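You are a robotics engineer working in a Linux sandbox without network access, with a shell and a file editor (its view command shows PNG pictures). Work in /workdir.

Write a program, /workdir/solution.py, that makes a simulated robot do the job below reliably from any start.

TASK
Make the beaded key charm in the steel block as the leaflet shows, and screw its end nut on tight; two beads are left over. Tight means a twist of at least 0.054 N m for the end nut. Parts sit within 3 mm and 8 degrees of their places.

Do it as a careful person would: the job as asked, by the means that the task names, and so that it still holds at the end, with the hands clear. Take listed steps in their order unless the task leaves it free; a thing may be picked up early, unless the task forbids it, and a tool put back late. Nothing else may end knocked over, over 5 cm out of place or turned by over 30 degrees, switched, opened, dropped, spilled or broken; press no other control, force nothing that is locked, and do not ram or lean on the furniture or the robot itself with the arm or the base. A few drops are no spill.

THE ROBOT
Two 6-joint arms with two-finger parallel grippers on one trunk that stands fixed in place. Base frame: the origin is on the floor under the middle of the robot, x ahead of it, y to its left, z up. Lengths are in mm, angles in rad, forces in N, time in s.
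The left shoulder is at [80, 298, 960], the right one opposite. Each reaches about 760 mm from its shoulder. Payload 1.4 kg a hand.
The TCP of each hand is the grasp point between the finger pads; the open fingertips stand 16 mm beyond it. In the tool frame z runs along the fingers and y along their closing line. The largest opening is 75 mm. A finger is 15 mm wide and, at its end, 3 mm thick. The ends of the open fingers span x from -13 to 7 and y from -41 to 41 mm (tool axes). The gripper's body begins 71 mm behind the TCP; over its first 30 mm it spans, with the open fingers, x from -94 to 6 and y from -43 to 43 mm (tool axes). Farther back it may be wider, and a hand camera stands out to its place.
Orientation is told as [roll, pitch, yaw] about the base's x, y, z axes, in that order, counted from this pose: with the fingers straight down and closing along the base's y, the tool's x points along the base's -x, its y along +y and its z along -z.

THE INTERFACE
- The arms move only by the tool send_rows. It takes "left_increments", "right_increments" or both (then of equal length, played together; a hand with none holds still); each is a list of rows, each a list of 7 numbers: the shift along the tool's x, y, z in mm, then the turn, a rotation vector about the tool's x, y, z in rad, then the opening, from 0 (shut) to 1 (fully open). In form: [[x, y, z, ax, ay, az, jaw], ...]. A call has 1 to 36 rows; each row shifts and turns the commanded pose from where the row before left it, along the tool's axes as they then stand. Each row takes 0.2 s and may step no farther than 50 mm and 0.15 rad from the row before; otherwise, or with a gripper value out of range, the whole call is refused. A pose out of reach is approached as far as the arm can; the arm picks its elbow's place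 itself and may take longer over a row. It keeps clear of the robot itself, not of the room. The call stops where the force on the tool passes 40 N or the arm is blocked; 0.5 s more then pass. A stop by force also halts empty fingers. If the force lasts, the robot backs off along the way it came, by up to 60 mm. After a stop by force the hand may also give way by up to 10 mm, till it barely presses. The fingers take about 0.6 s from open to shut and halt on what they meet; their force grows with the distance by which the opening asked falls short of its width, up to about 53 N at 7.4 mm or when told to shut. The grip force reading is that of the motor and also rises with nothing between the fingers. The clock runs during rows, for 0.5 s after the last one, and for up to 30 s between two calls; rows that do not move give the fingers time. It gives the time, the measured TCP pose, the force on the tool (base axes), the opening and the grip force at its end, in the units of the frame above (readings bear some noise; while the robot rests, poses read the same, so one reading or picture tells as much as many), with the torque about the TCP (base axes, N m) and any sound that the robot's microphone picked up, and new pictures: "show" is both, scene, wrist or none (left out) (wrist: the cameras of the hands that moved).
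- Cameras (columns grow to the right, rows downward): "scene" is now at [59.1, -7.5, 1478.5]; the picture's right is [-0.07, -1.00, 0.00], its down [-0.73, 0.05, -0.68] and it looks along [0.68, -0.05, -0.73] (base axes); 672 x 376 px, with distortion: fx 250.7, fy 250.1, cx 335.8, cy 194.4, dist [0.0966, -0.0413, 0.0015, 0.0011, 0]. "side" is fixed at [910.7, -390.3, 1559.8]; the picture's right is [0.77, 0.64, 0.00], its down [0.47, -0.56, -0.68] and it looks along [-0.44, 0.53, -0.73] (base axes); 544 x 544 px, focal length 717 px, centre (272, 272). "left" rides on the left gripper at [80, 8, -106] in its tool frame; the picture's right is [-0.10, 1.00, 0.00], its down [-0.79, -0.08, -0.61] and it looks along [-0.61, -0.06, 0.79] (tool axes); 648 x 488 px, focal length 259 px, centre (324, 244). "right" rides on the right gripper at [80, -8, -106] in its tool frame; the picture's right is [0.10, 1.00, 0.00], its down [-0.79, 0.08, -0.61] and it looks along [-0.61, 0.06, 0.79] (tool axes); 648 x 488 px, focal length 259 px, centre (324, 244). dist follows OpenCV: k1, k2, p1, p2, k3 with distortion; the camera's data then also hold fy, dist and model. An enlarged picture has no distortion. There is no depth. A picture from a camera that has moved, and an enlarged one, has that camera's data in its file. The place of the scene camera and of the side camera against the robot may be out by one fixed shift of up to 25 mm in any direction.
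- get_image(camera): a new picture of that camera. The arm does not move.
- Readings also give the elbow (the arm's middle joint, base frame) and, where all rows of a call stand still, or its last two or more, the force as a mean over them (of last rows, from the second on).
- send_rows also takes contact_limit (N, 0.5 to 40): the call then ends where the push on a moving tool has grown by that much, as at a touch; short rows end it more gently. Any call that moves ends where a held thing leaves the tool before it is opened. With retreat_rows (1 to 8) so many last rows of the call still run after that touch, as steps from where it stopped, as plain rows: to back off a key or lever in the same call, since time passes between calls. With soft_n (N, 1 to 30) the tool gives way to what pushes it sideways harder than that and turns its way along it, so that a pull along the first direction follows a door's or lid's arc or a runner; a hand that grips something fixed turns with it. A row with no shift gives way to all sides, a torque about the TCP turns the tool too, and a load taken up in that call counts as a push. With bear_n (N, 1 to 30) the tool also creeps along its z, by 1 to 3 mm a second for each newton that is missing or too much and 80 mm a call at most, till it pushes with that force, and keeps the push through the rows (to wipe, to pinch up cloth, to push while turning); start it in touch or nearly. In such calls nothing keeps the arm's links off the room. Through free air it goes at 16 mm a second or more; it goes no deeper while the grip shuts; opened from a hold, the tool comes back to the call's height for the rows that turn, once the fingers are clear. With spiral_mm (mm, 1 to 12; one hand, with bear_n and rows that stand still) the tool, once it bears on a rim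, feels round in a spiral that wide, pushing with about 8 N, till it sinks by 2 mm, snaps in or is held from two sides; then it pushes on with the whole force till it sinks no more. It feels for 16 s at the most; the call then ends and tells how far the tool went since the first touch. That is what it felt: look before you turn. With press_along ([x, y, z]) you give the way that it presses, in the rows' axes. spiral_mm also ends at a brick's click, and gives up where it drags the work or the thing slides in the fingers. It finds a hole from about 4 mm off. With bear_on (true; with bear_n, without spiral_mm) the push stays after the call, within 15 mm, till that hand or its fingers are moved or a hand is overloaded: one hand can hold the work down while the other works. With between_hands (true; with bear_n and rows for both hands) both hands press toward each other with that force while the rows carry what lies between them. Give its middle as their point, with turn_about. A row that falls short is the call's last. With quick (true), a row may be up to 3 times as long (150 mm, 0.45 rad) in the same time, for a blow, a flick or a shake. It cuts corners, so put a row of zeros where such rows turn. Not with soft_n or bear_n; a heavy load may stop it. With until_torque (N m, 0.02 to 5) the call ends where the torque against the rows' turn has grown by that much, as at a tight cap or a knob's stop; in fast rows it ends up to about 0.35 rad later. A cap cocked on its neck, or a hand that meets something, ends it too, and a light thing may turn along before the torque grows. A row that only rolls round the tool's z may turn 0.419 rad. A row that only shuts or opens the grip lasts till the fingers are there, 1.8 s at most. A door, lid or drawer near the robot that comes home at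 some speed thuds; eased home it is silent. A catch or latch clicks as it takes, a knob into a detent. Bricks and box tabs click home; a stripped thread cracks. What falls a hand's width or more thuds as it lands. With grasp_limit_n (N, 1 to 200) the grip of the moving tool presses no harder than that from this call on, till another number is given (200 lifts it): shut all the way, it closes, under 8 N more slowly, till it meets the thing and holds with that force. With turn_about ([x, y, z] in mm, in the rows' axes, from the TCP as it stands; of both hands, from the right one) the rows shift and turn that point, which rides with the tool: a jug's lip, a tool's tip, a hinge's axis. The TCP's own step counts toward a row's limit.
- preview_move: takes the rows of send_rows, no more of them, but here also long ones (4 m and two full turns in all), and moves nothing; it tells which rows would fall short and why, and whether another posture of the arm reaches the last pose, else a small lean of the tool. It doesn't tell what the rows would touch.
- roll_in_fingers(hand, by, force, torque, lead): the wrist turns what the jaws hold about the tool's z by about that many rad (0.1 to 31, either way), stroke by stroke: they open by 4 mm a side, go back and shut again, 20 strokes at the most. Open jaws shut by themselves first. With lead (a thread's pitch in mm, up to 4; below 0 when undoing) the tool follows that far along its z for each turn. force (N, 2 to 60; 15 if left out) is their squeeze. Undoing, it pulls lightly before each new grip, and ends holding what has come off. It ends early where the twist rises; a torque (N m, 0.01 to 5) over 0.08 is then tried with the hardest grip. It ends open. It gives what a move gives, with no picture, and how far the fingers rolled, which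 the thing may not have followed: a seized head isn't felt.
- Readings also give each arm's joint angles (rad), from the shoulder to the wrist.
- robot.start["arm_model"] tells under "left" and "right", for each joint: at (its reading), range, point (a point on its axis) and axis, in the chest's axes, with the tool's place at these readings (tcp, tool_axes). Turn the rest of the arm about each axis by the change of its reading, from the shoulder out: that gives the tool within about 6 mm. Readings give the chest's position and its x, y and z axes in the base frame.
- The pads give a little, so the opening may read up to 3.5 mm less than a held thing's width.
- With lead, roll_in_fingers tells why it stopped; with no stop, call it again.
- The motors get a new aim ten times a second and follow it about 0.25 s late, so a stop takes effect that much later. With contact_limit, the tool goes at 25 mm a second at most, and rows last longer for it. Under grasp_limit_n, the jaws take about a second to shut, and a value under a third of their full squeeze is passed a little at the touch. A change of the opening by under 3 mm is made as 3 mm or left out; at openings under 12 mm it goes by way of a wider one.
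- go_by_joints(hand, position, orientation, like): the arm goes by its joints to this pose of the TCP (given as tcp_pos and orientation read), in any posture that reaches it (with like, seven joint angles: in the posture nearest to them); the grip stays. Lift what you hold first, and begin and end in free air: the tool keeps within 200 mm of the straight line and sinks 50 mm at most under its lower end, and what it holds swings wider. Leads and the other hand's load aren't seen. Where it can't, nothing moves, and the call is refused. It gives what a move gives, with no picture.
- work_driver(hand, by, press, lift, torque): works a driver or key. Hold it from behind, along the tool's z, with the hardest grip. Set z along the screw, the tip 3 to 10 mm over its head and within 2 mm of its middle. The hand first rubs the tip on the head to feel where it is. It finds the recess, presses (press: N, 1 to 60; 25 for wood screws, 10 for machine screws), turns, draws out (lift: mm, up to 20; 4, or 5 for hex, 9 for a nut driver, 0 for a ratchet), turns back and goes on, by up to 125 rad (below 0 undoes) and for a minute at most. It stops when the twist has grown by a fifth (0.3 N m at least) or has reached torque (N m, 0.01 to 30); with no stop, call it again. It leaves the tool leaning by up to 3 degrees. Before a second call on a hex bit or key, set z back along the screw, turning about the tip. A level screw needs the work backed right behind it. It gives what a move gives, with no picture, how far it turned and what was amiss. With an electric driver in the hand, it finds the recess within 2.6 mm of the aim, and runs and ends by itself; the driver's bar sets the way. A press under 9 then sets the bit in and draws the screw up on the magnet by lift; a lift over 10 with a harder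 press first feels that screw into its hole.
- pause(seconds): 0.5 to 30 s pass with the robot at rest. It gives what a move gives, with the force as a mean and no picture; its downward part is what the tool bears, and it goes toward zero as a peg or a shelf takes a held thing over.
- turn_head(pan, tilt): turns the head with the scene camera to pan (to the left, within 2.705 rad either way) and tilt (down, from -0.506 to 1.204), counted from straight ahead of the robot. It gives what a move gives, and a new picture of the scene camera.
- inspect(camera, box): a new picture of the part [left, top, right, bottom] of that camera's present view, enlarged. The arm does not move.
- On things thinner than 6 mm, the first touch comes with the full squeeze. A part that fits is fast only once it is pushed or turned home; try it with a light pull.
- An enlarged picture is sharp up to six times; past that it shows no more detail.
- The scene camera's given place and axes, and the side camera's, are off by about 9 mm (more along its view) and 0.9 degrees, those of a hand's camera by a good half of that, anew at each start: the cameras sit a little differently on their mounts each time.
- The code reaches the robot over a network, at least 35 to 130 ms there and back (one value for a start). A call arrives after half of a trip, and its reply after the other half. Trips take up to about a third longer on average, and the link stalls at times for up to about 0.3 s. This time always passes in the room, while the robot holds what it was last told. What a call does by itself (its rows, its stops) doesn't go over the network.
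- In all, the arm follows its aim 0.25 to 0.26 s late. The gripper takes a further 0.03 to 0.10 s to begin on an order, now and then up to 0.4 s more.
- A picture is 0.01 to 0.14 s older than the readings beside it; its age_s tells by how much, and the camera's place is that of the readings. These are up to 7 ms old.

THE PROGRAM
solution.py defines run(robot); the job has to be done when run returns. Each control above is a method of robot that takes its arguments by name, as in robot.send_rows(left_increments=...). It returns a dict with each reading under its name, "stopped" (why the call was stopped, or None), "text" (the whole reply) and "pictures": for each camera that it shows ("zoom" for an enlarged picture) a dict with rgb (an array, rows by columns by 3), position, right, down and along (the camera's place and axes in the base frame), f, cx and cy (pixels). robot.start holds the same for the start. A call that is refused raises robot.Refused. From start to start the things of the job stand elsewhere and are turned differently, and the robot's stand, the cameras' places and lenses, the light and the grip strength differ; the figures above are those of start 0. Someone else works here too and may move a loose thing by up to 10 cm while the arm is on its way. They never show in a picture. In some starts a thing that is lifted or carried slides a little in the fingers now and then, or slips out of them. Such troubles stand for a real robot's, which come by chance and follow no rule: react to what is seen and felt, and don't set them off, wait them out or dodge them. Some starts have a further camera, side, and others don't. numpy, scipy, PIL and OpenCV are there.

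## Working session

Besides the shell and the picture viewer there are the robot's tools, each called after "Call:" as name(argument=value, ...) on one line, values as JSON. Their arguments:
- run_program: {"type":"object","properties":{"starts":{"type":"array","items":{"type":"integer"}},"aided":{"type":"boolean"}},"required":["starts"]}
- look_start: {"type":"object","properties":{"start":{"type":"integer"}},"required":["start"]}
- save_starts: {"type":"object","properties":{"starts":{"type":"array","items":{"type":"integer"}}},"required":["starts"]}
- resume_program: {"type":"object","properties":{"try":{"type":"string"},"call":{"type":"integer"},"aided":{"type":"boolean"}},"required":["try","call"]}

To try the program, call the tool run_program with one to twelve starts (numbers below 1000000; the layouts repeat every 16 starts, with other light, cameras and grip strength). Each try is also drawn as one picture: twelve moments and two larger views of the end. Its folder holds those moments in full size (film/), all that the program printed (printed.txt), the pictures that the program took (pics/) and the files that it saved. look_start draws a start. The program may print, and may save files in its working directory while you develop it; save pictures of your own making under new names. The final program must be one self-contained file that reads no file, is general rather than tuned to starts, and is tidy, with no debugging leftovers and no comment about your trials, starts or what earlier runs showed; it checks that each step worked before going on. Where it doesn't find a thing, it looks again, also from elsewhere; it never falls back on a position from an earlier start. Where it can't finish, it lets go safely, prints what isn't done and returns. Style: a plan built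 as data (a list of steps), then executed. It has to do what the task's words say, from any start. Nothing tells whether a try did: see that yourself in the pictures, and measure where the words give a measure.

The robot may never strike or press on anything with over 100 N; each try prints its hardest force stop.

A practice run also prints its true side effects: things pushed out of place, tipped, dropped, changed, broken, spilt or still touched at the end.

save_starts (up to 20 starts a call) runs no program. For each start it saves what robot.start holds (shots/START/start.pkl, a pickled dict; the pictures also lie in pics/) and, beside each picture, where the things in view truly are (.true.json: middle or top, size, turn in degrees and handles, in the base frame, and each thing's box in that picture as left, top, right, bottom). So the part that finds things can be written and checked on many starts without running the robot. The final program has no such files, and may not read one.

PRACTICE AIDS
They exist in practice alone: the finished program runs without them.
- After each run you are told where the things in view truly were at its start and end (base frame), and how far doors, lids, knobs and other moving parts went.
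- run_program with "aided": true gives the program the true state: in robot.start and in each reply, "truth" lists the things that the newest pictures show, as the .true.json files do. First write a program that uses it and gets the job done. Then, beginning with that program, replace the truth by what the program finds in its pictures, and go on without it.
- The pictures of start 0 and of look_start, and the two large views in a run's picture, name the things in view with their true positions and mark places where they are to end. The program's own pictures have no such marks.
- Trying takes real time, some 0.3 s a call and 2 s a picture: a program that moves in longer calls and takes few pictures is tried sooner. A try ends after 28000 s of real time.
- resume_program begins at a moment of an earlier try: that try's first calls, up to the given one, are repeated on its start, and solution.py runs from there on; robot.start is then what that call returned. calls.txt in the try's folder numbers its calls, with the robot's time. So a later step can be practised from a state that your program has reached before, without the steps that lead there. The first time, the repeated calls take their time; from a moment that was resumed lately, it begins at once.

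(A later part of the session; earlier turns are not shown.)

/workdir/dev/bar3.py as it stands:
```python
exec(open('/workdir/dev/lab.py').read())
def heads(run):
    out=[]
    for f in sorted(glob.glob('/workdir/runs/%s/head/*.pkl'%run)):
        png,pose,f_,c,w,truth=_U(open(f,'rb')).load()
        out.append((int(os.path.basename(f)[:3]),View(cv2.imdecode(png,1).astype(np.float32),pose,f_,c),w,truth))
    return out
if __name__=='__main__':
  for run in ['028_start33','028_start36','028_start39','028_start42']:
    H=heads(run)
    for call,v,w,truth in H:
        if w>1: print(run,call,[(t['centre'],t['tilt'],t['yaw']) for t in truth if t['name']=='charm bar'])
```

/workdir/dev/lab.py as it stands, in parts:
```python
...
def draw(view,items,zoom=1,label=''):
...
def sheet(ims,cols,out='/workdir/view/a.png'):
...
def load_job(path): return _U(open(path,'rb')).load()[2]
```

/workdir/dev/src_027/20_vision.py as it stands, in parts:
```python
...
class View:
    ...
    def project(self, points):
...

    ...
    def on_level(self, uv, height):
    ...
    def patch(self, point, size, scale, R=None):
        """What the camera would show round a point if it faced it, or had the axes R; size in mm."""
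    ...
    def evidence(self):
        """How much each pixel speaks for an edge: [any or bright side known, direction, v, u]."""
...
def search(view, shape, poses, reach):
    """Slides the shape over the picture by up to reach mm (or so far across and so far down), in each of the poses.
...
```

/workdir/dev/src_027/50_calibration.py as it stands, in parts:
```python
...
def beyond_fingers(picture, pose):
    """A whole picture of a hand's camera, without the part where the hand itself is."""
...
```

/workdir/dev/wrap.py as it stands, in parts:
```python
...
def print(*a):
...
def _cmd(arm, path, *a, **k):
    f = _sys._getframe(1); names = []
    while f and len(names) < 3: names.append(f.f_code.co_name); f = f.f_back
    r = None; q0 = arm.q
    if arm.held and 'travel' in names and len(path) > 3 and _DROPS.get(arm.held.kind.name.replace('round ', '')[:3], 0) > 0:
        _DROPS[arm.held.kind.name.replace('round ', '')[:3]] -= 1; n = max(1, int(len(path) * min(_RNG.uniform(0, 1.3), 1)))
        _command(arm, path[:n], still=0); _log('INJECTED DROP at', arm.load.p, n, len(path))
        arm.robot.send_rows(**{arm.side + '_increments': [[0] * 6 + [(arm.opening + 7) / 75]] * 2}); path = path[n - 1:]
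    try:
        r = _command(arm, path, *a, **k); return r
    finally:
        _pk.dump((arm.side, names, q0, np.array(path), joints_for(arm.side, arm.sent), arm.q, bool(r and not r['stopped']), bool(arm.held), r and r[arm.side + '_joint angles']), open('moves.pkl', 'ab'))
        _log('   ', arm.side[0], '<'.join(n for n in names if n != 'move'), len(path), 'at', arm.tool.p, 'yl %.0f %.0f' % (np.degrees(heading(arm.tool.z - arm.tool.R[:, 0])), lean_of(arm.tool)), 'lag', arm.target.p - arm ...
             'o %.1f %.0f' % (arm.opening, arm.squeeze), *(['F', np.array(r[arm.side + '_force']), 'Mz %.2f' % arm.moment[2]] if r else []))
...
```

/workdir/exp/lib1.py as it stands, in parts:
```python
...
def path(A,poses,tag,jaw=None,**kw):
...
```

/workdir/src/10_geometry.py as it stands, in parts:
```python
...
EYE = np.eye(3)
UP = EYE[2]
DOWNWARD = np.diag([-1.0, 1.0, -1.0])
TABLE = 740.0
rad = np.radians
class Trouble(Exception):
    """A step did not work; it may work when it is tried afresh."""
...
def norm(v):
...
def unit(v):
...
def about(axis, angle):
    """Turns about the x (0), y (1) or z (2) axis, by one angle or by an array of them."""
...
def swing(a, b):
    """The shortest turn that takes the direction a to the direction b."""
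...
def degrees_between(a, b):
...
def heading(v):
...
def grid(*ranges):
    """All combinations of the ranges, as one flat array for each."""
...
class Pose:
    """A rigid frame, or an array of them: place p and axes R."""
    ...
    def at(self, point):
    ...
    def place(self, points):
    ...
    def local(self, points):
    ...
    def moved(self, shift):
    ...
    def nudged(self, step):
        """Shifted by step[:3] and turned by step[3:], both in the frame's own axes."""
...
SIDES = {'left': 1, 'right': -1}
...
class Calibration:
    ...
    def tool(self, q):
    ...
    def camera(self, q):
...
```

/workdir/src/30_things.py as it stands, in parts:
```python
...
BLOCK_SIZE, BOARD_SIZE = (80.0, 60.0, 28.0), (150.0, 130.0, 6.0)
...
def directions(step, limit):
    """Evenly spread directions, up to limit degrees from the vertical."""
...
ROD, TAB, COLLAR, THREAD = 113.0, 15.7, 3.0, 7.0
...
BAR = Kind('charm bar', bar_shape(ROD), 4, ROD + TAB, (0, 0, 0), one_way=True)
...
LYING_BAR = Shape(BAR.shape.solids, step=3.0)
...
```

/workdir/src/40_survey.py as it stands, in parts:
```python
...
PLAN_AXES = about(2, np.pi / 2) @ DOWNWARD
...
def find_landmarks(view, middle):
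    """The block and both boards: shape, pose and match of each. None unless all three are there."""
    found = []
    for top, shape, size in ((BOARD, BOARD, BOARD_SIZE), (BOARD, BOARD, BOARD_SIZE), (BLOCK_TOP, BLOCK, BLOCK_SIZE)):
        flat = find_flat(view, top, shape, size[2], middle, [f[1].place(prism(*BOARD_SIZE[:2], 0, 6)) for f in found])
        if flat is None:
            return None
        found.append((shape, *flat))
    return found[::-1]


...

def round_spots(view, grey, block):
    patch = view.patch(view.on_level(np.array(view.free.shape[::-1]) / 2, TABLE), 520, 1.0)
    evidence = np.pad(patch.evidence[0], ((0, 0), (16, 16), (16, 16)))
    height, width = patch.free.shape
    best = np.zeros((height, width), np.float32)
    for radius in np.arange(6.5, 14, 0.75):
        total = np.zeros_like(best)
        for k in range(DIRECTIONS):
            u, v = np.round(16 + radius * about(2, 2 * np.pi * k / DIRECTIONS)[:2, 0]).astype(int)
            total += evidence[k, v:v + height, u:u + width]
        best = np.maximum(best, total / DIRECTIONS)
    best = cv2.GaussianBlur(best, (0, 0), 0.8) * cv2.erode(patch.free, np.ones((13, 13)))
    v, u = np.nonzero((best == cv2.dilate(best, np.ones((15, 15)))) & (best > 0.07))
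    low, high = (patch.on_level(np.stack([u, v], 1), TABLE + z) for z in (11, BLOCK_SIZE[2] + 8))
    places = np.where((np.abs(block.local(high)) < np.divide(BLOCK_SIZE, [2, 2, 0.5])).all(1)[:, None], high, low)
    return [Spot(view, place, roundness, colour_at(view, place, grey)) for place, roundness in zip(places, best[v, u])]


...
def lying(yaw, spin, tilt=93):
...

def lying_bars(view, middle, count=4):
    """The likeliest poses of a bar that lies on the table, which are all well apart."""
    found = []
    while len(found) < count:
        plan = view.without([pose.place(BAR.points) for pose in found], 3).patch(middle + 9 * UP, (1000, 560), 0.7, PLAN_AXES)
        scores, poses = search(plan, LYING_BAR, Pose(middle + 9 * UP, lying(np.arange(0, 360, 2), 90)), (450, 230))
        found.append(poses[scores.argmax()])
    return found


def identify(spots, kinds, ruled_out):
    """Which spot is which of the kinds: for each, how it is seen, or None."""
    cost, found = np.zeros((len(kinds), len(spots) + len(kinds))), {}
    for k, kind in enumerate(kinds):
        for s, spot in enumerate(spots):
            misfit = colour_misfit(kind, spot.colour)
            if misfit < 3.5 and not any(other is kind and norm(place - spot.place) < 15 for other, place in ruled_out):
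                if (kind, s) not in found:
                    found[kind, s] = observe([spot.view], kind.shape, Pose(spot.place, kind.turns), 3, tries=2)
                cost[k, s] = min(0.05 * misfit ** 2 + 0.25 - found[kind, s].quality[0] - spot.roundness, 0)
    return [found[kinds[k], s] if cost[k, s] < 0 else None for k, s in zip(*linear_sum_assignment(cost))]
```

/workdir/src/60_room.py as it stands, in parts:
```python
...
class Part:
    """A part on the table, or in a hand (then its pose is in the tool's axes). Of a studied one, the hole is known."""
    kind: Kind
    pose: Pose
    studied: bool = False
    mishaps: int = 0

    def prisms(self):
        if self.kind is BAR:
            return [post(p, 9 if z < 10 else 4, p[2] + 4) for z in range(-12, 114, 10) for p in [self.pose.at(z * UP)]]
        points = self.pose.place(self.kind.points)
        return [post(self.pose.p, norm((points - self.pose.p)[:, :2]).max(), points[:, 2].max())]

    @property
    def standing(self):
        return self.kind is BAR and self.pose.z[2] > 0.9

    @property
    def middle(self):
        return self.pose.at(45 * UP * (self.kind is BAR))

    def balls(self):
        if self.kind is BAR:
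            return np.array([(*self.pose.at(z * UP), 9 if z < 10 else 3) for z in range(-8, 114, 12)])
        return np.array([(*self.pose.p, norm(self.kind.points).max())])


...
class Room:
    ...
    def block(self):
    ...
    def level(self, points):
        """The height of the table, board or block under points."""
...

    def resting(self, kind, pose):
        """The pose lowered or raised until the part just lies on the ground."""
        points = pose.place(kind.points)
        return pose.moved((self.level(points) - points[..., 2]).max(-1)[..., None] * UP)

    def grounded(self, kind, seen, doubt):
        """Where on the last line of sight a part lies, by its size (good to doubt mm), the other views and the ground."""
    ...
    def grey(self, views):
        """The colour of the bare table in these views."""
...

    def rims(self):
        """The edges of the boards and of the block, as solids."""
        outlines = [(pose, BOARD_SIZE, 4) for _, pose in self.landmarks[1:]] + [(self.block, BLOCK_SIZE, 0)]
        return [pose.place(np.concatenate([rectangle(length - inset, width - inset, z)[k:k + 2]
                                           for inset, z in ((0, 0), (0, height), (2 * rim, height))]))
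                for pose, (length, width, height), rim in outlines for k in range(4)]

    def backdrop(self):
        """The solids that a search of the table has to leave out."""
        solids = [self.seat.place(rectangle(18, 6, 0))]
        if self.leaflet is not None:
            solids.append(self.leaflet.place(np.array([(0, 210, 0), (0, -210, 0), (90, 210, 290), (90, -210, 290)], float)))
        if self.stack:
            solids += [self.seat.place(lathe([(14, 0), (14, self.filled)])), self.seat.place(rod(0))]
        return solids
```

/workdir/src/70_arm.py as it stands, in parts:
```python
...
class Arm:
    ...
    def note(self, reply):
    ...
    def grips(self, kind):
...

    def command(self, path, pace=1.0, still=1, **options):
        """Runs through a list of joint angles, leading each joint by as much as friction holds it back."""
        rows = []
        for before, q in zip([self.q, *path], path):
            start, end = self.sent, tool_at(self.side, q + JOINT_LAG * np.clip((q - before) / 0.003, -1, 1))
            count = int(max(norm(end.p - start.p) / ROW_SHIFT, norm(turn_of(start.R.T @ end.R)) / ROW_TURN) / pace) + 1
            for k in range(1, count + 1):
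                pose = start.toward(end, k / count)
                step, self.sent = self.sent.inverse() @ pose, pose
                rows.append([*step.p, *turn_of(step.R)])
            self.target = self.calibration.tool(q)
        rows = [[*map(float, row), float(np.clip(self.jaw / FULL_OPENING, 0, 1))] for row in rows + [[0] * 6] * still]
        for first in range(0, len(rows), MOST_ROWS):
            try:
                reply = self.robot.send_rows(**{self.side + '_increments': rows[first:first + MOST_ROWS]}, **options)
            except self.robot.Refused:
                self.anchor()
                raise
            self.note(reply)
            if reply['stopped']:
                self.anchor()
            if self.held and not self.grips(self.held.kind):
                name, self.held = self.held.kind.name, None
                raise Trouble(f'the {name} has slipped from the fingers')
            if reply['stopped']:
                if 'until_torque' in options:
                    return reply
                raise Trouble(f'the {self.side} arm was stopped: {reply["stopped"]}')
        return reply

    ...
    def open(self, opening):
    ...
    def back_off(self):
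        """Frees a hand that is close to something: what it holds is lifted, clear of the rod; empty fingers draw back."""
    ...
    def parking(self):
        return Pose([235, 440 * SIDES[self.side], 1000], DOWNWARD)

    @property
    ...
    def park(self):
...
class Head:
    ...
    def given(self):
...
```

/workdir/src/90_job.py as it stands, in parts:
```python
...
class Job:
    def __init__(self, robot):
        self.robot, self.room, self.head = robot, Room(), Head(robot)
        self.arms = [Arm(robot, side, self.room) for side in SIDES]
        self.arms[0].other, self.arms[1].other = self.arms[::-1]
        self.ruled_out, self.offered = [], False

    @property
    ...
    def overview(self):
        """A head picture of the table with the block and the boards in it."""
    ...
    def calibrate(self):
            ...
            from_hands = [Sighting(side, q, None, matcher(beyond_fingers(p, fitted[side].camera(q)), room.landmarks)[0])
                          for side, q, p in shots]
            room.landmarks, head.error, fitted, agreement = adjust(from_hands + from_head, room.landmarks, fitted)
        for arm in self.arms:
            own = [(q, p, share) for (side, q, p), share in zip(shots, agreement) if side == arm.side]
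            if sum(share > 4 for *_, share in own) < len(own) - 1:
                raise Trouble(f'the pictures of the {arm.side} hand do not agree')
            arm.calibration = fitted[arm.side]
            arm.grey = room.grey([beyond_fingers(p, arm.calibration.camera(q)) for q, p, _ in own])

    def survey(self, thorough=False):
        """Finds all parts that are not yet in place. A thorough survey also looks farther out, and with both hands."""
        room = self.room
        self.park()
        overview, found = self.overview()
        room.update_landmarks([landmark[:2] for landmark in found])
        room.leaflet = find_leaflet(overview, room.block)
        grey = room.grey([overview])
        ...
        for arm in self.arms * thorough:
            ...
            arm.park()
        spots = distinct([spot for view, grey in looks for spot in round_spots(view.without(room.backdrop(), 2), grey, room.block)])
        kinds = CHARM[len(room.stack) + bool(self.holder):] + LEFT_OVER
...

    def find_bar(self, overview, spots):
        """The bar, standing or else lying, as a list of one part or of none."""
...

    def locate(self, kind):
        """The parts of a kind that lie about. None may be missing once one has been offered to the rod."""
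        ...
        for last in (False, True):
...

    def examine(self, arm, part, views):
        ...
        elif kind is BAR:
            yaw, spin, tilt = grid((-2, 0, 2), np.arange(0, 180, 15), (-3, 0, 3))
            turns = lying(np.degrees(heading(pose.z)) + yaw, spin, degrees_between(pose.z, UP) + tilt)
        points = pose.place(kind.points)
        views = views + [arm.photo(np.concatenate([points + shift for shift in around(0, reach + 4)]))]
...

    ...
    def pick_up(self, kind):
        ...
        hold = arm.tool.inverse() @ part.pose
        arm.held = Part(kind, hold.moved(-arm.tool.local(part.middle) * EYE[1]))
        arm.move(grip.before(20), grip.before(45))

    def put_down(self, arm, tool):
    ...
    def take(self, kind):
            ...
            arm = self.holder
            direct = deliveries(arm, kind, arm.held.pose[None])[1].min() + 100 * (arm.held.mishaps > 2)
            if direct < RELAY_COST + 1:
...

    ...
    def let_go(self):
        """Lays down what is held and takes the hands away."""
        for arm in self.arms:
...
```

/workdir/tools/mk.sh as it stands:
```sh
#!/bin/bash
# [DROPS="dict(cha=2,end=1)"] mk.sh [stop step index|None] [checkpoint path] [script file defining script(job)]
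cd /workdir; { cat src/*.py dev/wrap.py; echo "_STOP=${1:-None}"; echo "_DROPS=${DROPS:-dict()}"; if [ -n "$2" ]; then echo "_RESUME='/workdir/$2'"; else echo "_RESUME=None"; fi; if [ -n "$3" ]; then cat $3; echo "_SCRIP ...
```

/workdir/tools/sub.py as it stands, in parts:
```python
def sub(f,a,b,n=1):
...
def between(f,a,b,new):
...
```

View /workdir/view/a.png

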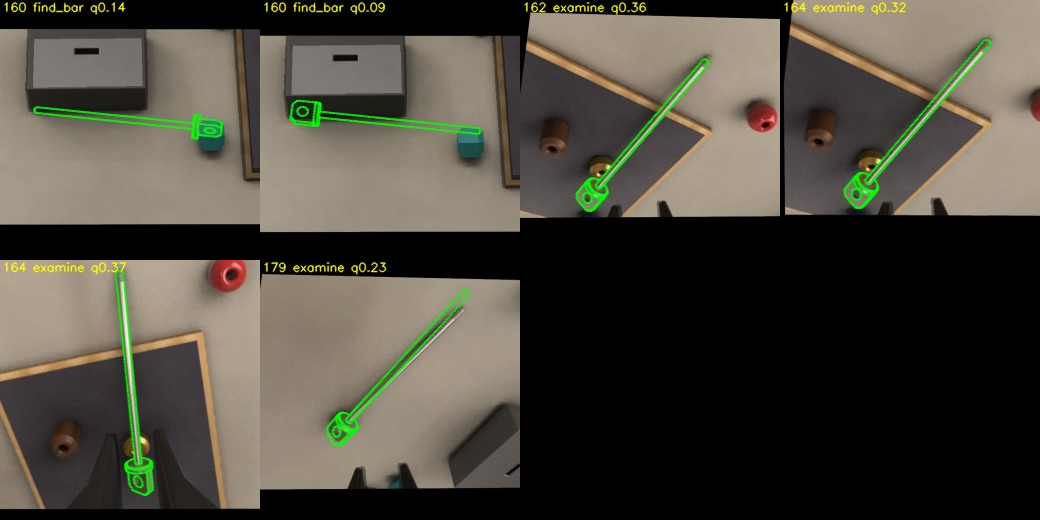

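```bash
cd /workdir && cat > /tmp/e.py <<'E'
exec(open('tools/sub.py').read())
sub('70','''            if self.held and not self.grips(self.held.kind):
                name, self.held = self.held.kind.name, None
                raise Trouble(f'the {name} has slipped from the fingers')
''','''            self.check_grip()
''')
sub('70','''    def command(self, path,''','''    def check_grip(self):
        """Fingers that have lost their squeeze close on the part again if it is still between them."""
        if self.held and not self.grips(self.held.kind):
            self.note(self.robot.pause(seconds=1.5))
            if not self.grips(self.held.kind):
                name, self.held = self.held.kind.name, None
                raise Trouble(f'the {name} has slipped from the fingers')

    def command(self, path,''')
sub('70','''        return Pose([235, 440 * SIDES[self.side], 1000], DOWNWARD)
''','''        """Out of the head camera's way; a hand that holds something stays over the table."""
        x, z = (self.room.block.p[0] - 110, 880) if self.held else (235, 1000)
        return Pose([x, 440 * SIDES[self.side], z], DOWNWARD)
''')
between('40','def lying_bars(','def identify(','''def find_fallen_bar(view, before, middle):
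    """The rough pose of a bar that lies on the table in one view and did not in an earlier one; None if there is none."""
    plan, old = (v.patch(middle + 9 * UP, (1100, 560), 0.7, PLAN_AXES) for v in (view, before))
    known = np.array([cv2.dilate(evidence, np.ones((3, 3))) for evidence in old.evidence[0]])
    plan.evidence = np.minimum(plan.evidence, np.maximum(plan.evidence - np.maximum(known, 0), 0))
    scores, poses = search(plan, LYING_BAR, Pose(middle + 9 * UP, lying(np.arange(0, 360, 2), 90)), (500, 230))
    return poses[scores.argmax()] if scores.max() > 15 else None


''')
between('90','''        found = []
        for pose in lying_bars''','    def locate(','''        pose = find_fallen_bar(overview, self.first_overview, room.block.p)
        if pose is None:
            return []
        view = self.head.photo(pose.at(48 * UP), 0.3)
        guesses = [Pose(pose.at(48 * UP), lying(*grid(np.degrees(heading(pose.z)) + end + np.arange(-2, 3), (0, 45, 90, 135))))
                   @ Pose(-48 * UP) for end in (0, 180)]
        seen = max((observe([view], BAR.shape, some, 15, 0.03, 1) for some in guesses), key=lambda seen: seen.score)
        return [Part(BAR, room.grounded(BAR, seen, 30))] * bool(seen.quality[0] > 0.2)

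''')
sub('90','''        self.ruled_out, self.offered = [], False
''','''        self.first_overview, self.ruled_out, self.offered = None, [], False
''')
sub('90','''            arm.grey = room.grey([beyond_fingers(p, arm.calibration.camera(q)) for q, p, _ in own])
''','''            arm.grey = room.grey([beyond_fingers(p, arm.calibration.camera(q)) for q, p, _ in own])
        overview.pose = head.given.nudged(head.error)
        self.first_overview = overview
''')
sub('90','''            yaw, spin, tilt = grid((-2, 0, 2), np.arange(0, 180, 15), (-3, 0, 3))
            turns = lying(np.degrees(heading(pose.z)) + yaw, spin, degrees_between(pose.z, UP) + tilt)
''','''            turns = (pose.R @ swing(UP, directions(2.5, 10))[:, None] @ about(2, rad([0, 45, 90, 135]))).reshape(-1, 3, 3)
''')
between('60','    def rims(self):','    def backdrop(','')
sub('90','arm.held.mishaps > 2','arm.held.mishaps > 1')
sub('90','''        arm.held = Part(kind, hold.moved(-arm.tool.local(part.middle) * EYE[1]))
''','''        arm.held = Part(kind, hold.moved(-arm.tool.local(part.middle) * EYE[1]), taken_at=arm.tool)
''')
sub('60','''    mishaps: int = 0
''','''    taken_at: Pose = None
    mishaps: int = 0
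''')
between('90','''        """Lays down what is held and takes the hands away."""''',None,'''        """Puts what is held back where it was taken, and takes the hands away."""
        for arm in self.arms:
            arm.back_off()
            if arm.held:
                self.put_down(arm, arm.held.taken_at)
        self.park()
''')
E
python /tmp/e.py; cat tools/sub.py; cat > dev/bar5.py <<'E'
__name__='x'; exec(open('/workdir/dev/bar3.py').read())
ims=[]
for run,b,calls in [('028_start33',4,[64]),('028_start36',4,[63]),('028_start42',4,[47,150,181])]:
    HH=heads(run); H={c:(v,t) for c,v,w,t in HH}
    job=load_job(sorted(glob.glob('/workdir/runs/%s/cp_*.pkl'%run),key=os.path.getmtime)[-1]); room=job.room
    first=H[b][0]; first.pose=H[25][0].pose
    for c in calls:
        v,t=H[c]; T=[x for x in t if x['name']=='charm bar'][0]
        class Hd:
            def photo(s,p,w):
                return min([v for cc,v,ww,_ in HH if ww==0.3 and c<cc<c+60],key=lambda v:norm(v.on_level(np.array([336,188.]),750)-p))
        job.head=Hd(); job.first_overview=first; t0=time.time()
        _o=observe
        def observe(*a,**k):
            s=_o(*a,**k); print('   q',s.quality,s.score); ims.append(draw(s.views[0],[(BAR.shape,s.poses[0])],250/max(s.views[0].free.shape))); return s
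        r=job.find_bar(v,[]); observe=_o
        print(run,c,T['centre'],T['yaw'],T['tilt'],[(p.pose.at(48.5*UP),np.degrees(heading(p.pose.z)),degrees_between(p.pose.z,UP)) for p in r],'%.1f'%(time.time()-t0))
sheet(ims,5)
E
python dev/bar5.py
```

```text
def sub(f,a,b,n=1):
    import glob
    f=glob.glob('/workdir/src/%s*'%f)[0] if f[0].isdigit() else f
    s=open(f).read(); assert s.count(a)==n,(f,a,s.count(a)); open(f,'w').write(s.replace(a,b))
def between(f,a,b,new):
    import glob
    f=glob.glob('/workdir/src/%s*'%f)[0] if f[0].isdigit() else f
    s=open(f).read(); assert s.count(a)==1,(f,a,s.count(a)); i=s.index(a); j=s.index(b,i+1) if b else len(s); open(f,'w').write(s[:i]+new+s[j:])
   q [0.4] 58.96905282831873
   q [0.3] 32.53340570048883
028_start33 64 [586.0, -182.0, 759.0] -75.0 90 [(array([ 585.76, -186.59,  751.8 ]), np.float64(13.124702937895727), np.float64(92.75874925525355))] 2.9
   q [0.57] 116.95011225908578
   q [0.29] 29.25867454457162
028_start36 63 [497.0, -258.0, 745.0] 104.0 93 [(array([ 503.69, -251.51,  745.37]), np.float64(11.019639707736859), np.float64(93.11505695030876))] 2.9
   q [0.5] 104.89878626712829
   q [0.29] 32.359895913391995
028_start42 47 [477.0, 78.0, 764.0] 4.0 105 [(array([488.77,  85.09, 745.01]), np.float64(85.24096940336416), np.float64(92.83031091661225))] 2.7
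   q [0.5] 102.02157669957887
   q [0.2] 0.6910212106332949
028_start42 150 [468.0, 263.0, 755.0] 7.0 102 [(array([470.2 , 271.35, 750.16]), np.float64(91.39834630364321), np.float64(94.57598311540313))] 2.8
   q [0.4] 71.32001107614954
   q [0.27] 22.879542636413234
028_start42 181 [340.0, 46.0, 745.0] -12.0 93 [(array([336.84,  48.76, 745.59]), np.float64(75.23394322604996), np.float64(92.82695928442257))] 2.6
```

View /workdir/view/a.png

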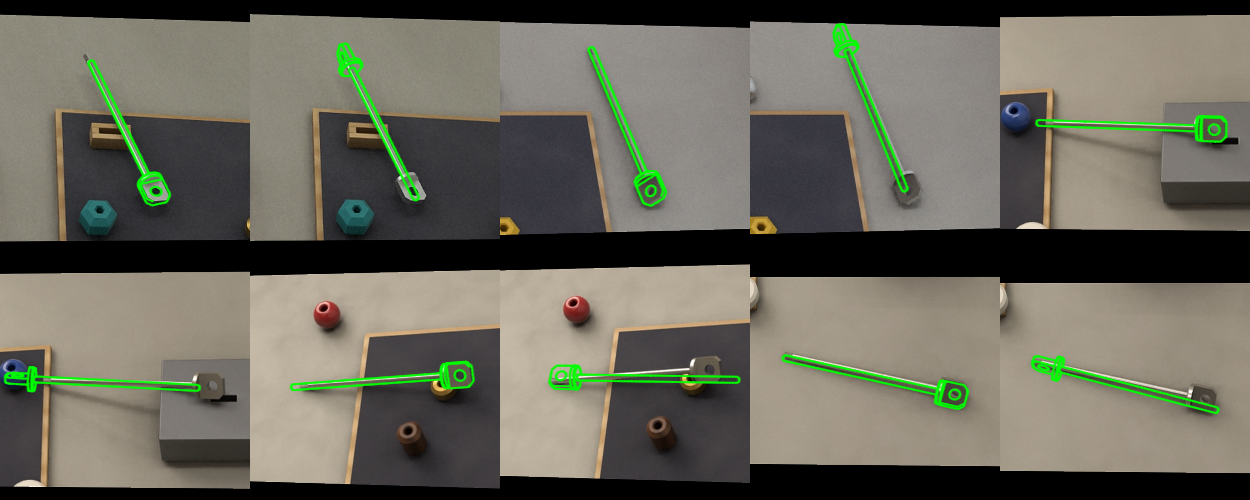

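```bash
cd /workdir && cat > /tmp/e.py <<'E'
exec(open('tools/sub.py').read())
sub('40','def round_spots(view, grey, block):','def round_spots(view, grey, room):')
sub('40','''    low, high = (patch.on_level(np.stack([u, v], 1), TABLE + z) for z in (11, BLOCK_SIZE[2] + 8))
    places = np.where((np.abs(block.local(high)) < np.divide(BLOCK_SIZE, [2, 2, 0.5])).all(1)[:, None], high, low)
''','''    places = room.on_ground(patch, np.stack([u, v], 1), 8)
''')
sub('90','grey, room.block)])','grey, room)])')
sub('60','''    def resting(self''','''    def on_ground(self, view, uv, lift):
        """Where the lines of sight through these pixels pass so high over the table, a board or the block."""
        places = view.on_level(uv, TABLE + lift)
        for height in (TABLE + BOARD_SIZE[2], TABLE + BLOCK_SIZE[2]):
            higher = view.on_level(uv, height + lift)
            places = np.where((self.level(higher) >= height)[:, None], higher, places)
        return places

    def resting(self''')
sub('90','''        return [Part(BAR, room.grounded(BAR, seen, 30))] * bool(seen.quality[0] > 0.2)
''','''        pose = seen.poses[0]
        collar, tip = room.on_ground(view, view.project(pose.place(np.outer([0, ROD], UP))), np.array([8, 2]))
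        return [Part(BAR, Pose(collar, swing(pose.z, unit(tip - collar)) @ pose.R))] * bool(seen.quality[0] > 0.2)
''')
E
python /tmp/e.py; python dev/bar5.py | grep -v " q "
```

```text
028_start33 64 [586.0, -182.0, 759.0] -75.0 90 [(array([ 585.92, -187.85,  749.06]), np.float64(11.692199381517602), np.float64(95.84213034337186))] 3.0
028_start36 63 [497.0, -258.0, 745.0] 104.0 93 [(array([ 503.68, -251.48,  745.43]), np.float64(11.057892445887711), np.float64(93.0360288065942))] 2.8
028_start42 47 [477.0, 78.0, 764.0] 4.0 105 [(array([476.07,  81.32, 764.55]), np.float64(78.11940404541534), np.float64(103.65757899203184))] 2.7
028_start42 150 [468.0, 263.0, 755.0] 7.0 102 [(array([471.04, 271.26, 748.89]), np.float64(90.43067734302396), np.float64(96.04321256960662))] 2.7
028_start42 181 [340.0, 46.0, 745.0] -12.0 93 [(array([336.9 ,  48.73, 745.43]), np.float64(75.14880363820483), np.float64(93.03811642632161))] 2.9
```

```bash
cd /workdir && grep -h "END" runs/027*/log.txt; grep -h "STEP" runs/027_start18/log.txt | tr -s ' '; sed -i 's|\[(arm.opening + 7) / 75\]\] \* 2})|[(arm.opening + 14) / 75]] * 4})|' dev/wrap.py; grep -n "14) / 75" dev/wrap.py | cut -c1-160; DROPS="dict(cha=1,bra=1,red=1,whi=1,end=1)" tools/mk.sh
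```

```text
 527   779 END cpu 41
 480   753 END cpu 38
 497   766 END cpu 36
 475   722 END cpu 40
 0 0 STEP measure the robot against the block and the boards cpu 0
 24 52 STEP stand the bar in the block cpu 7
 62 95 STEP thread the brass spacer bead cpu 15
 100 137 STEP thread the round birch bead cpu 17
 137 176 STEP thread the teal faceted bead cpu 19
 191 239 STEP thread the white disc bead cpu 25
 224 275 STEP thread the round red bead cpu 27
 260 308 STEP thread the walnut barrel bead cpu 29
 300 344 STEP thread the brass spacer bead cpu 31
 331 385 STEP start the end nut cpu 33
 403 468 STEP screw the end nut tight cpu 40
 526 773 STEP take the hands away cpu 41
73:        arm.robot.send_rows(**{arm.side + '_increments': [[0] * 6 + [(arm.opening + 14) / 75]] * 4}); path = path[n - 1:]
```

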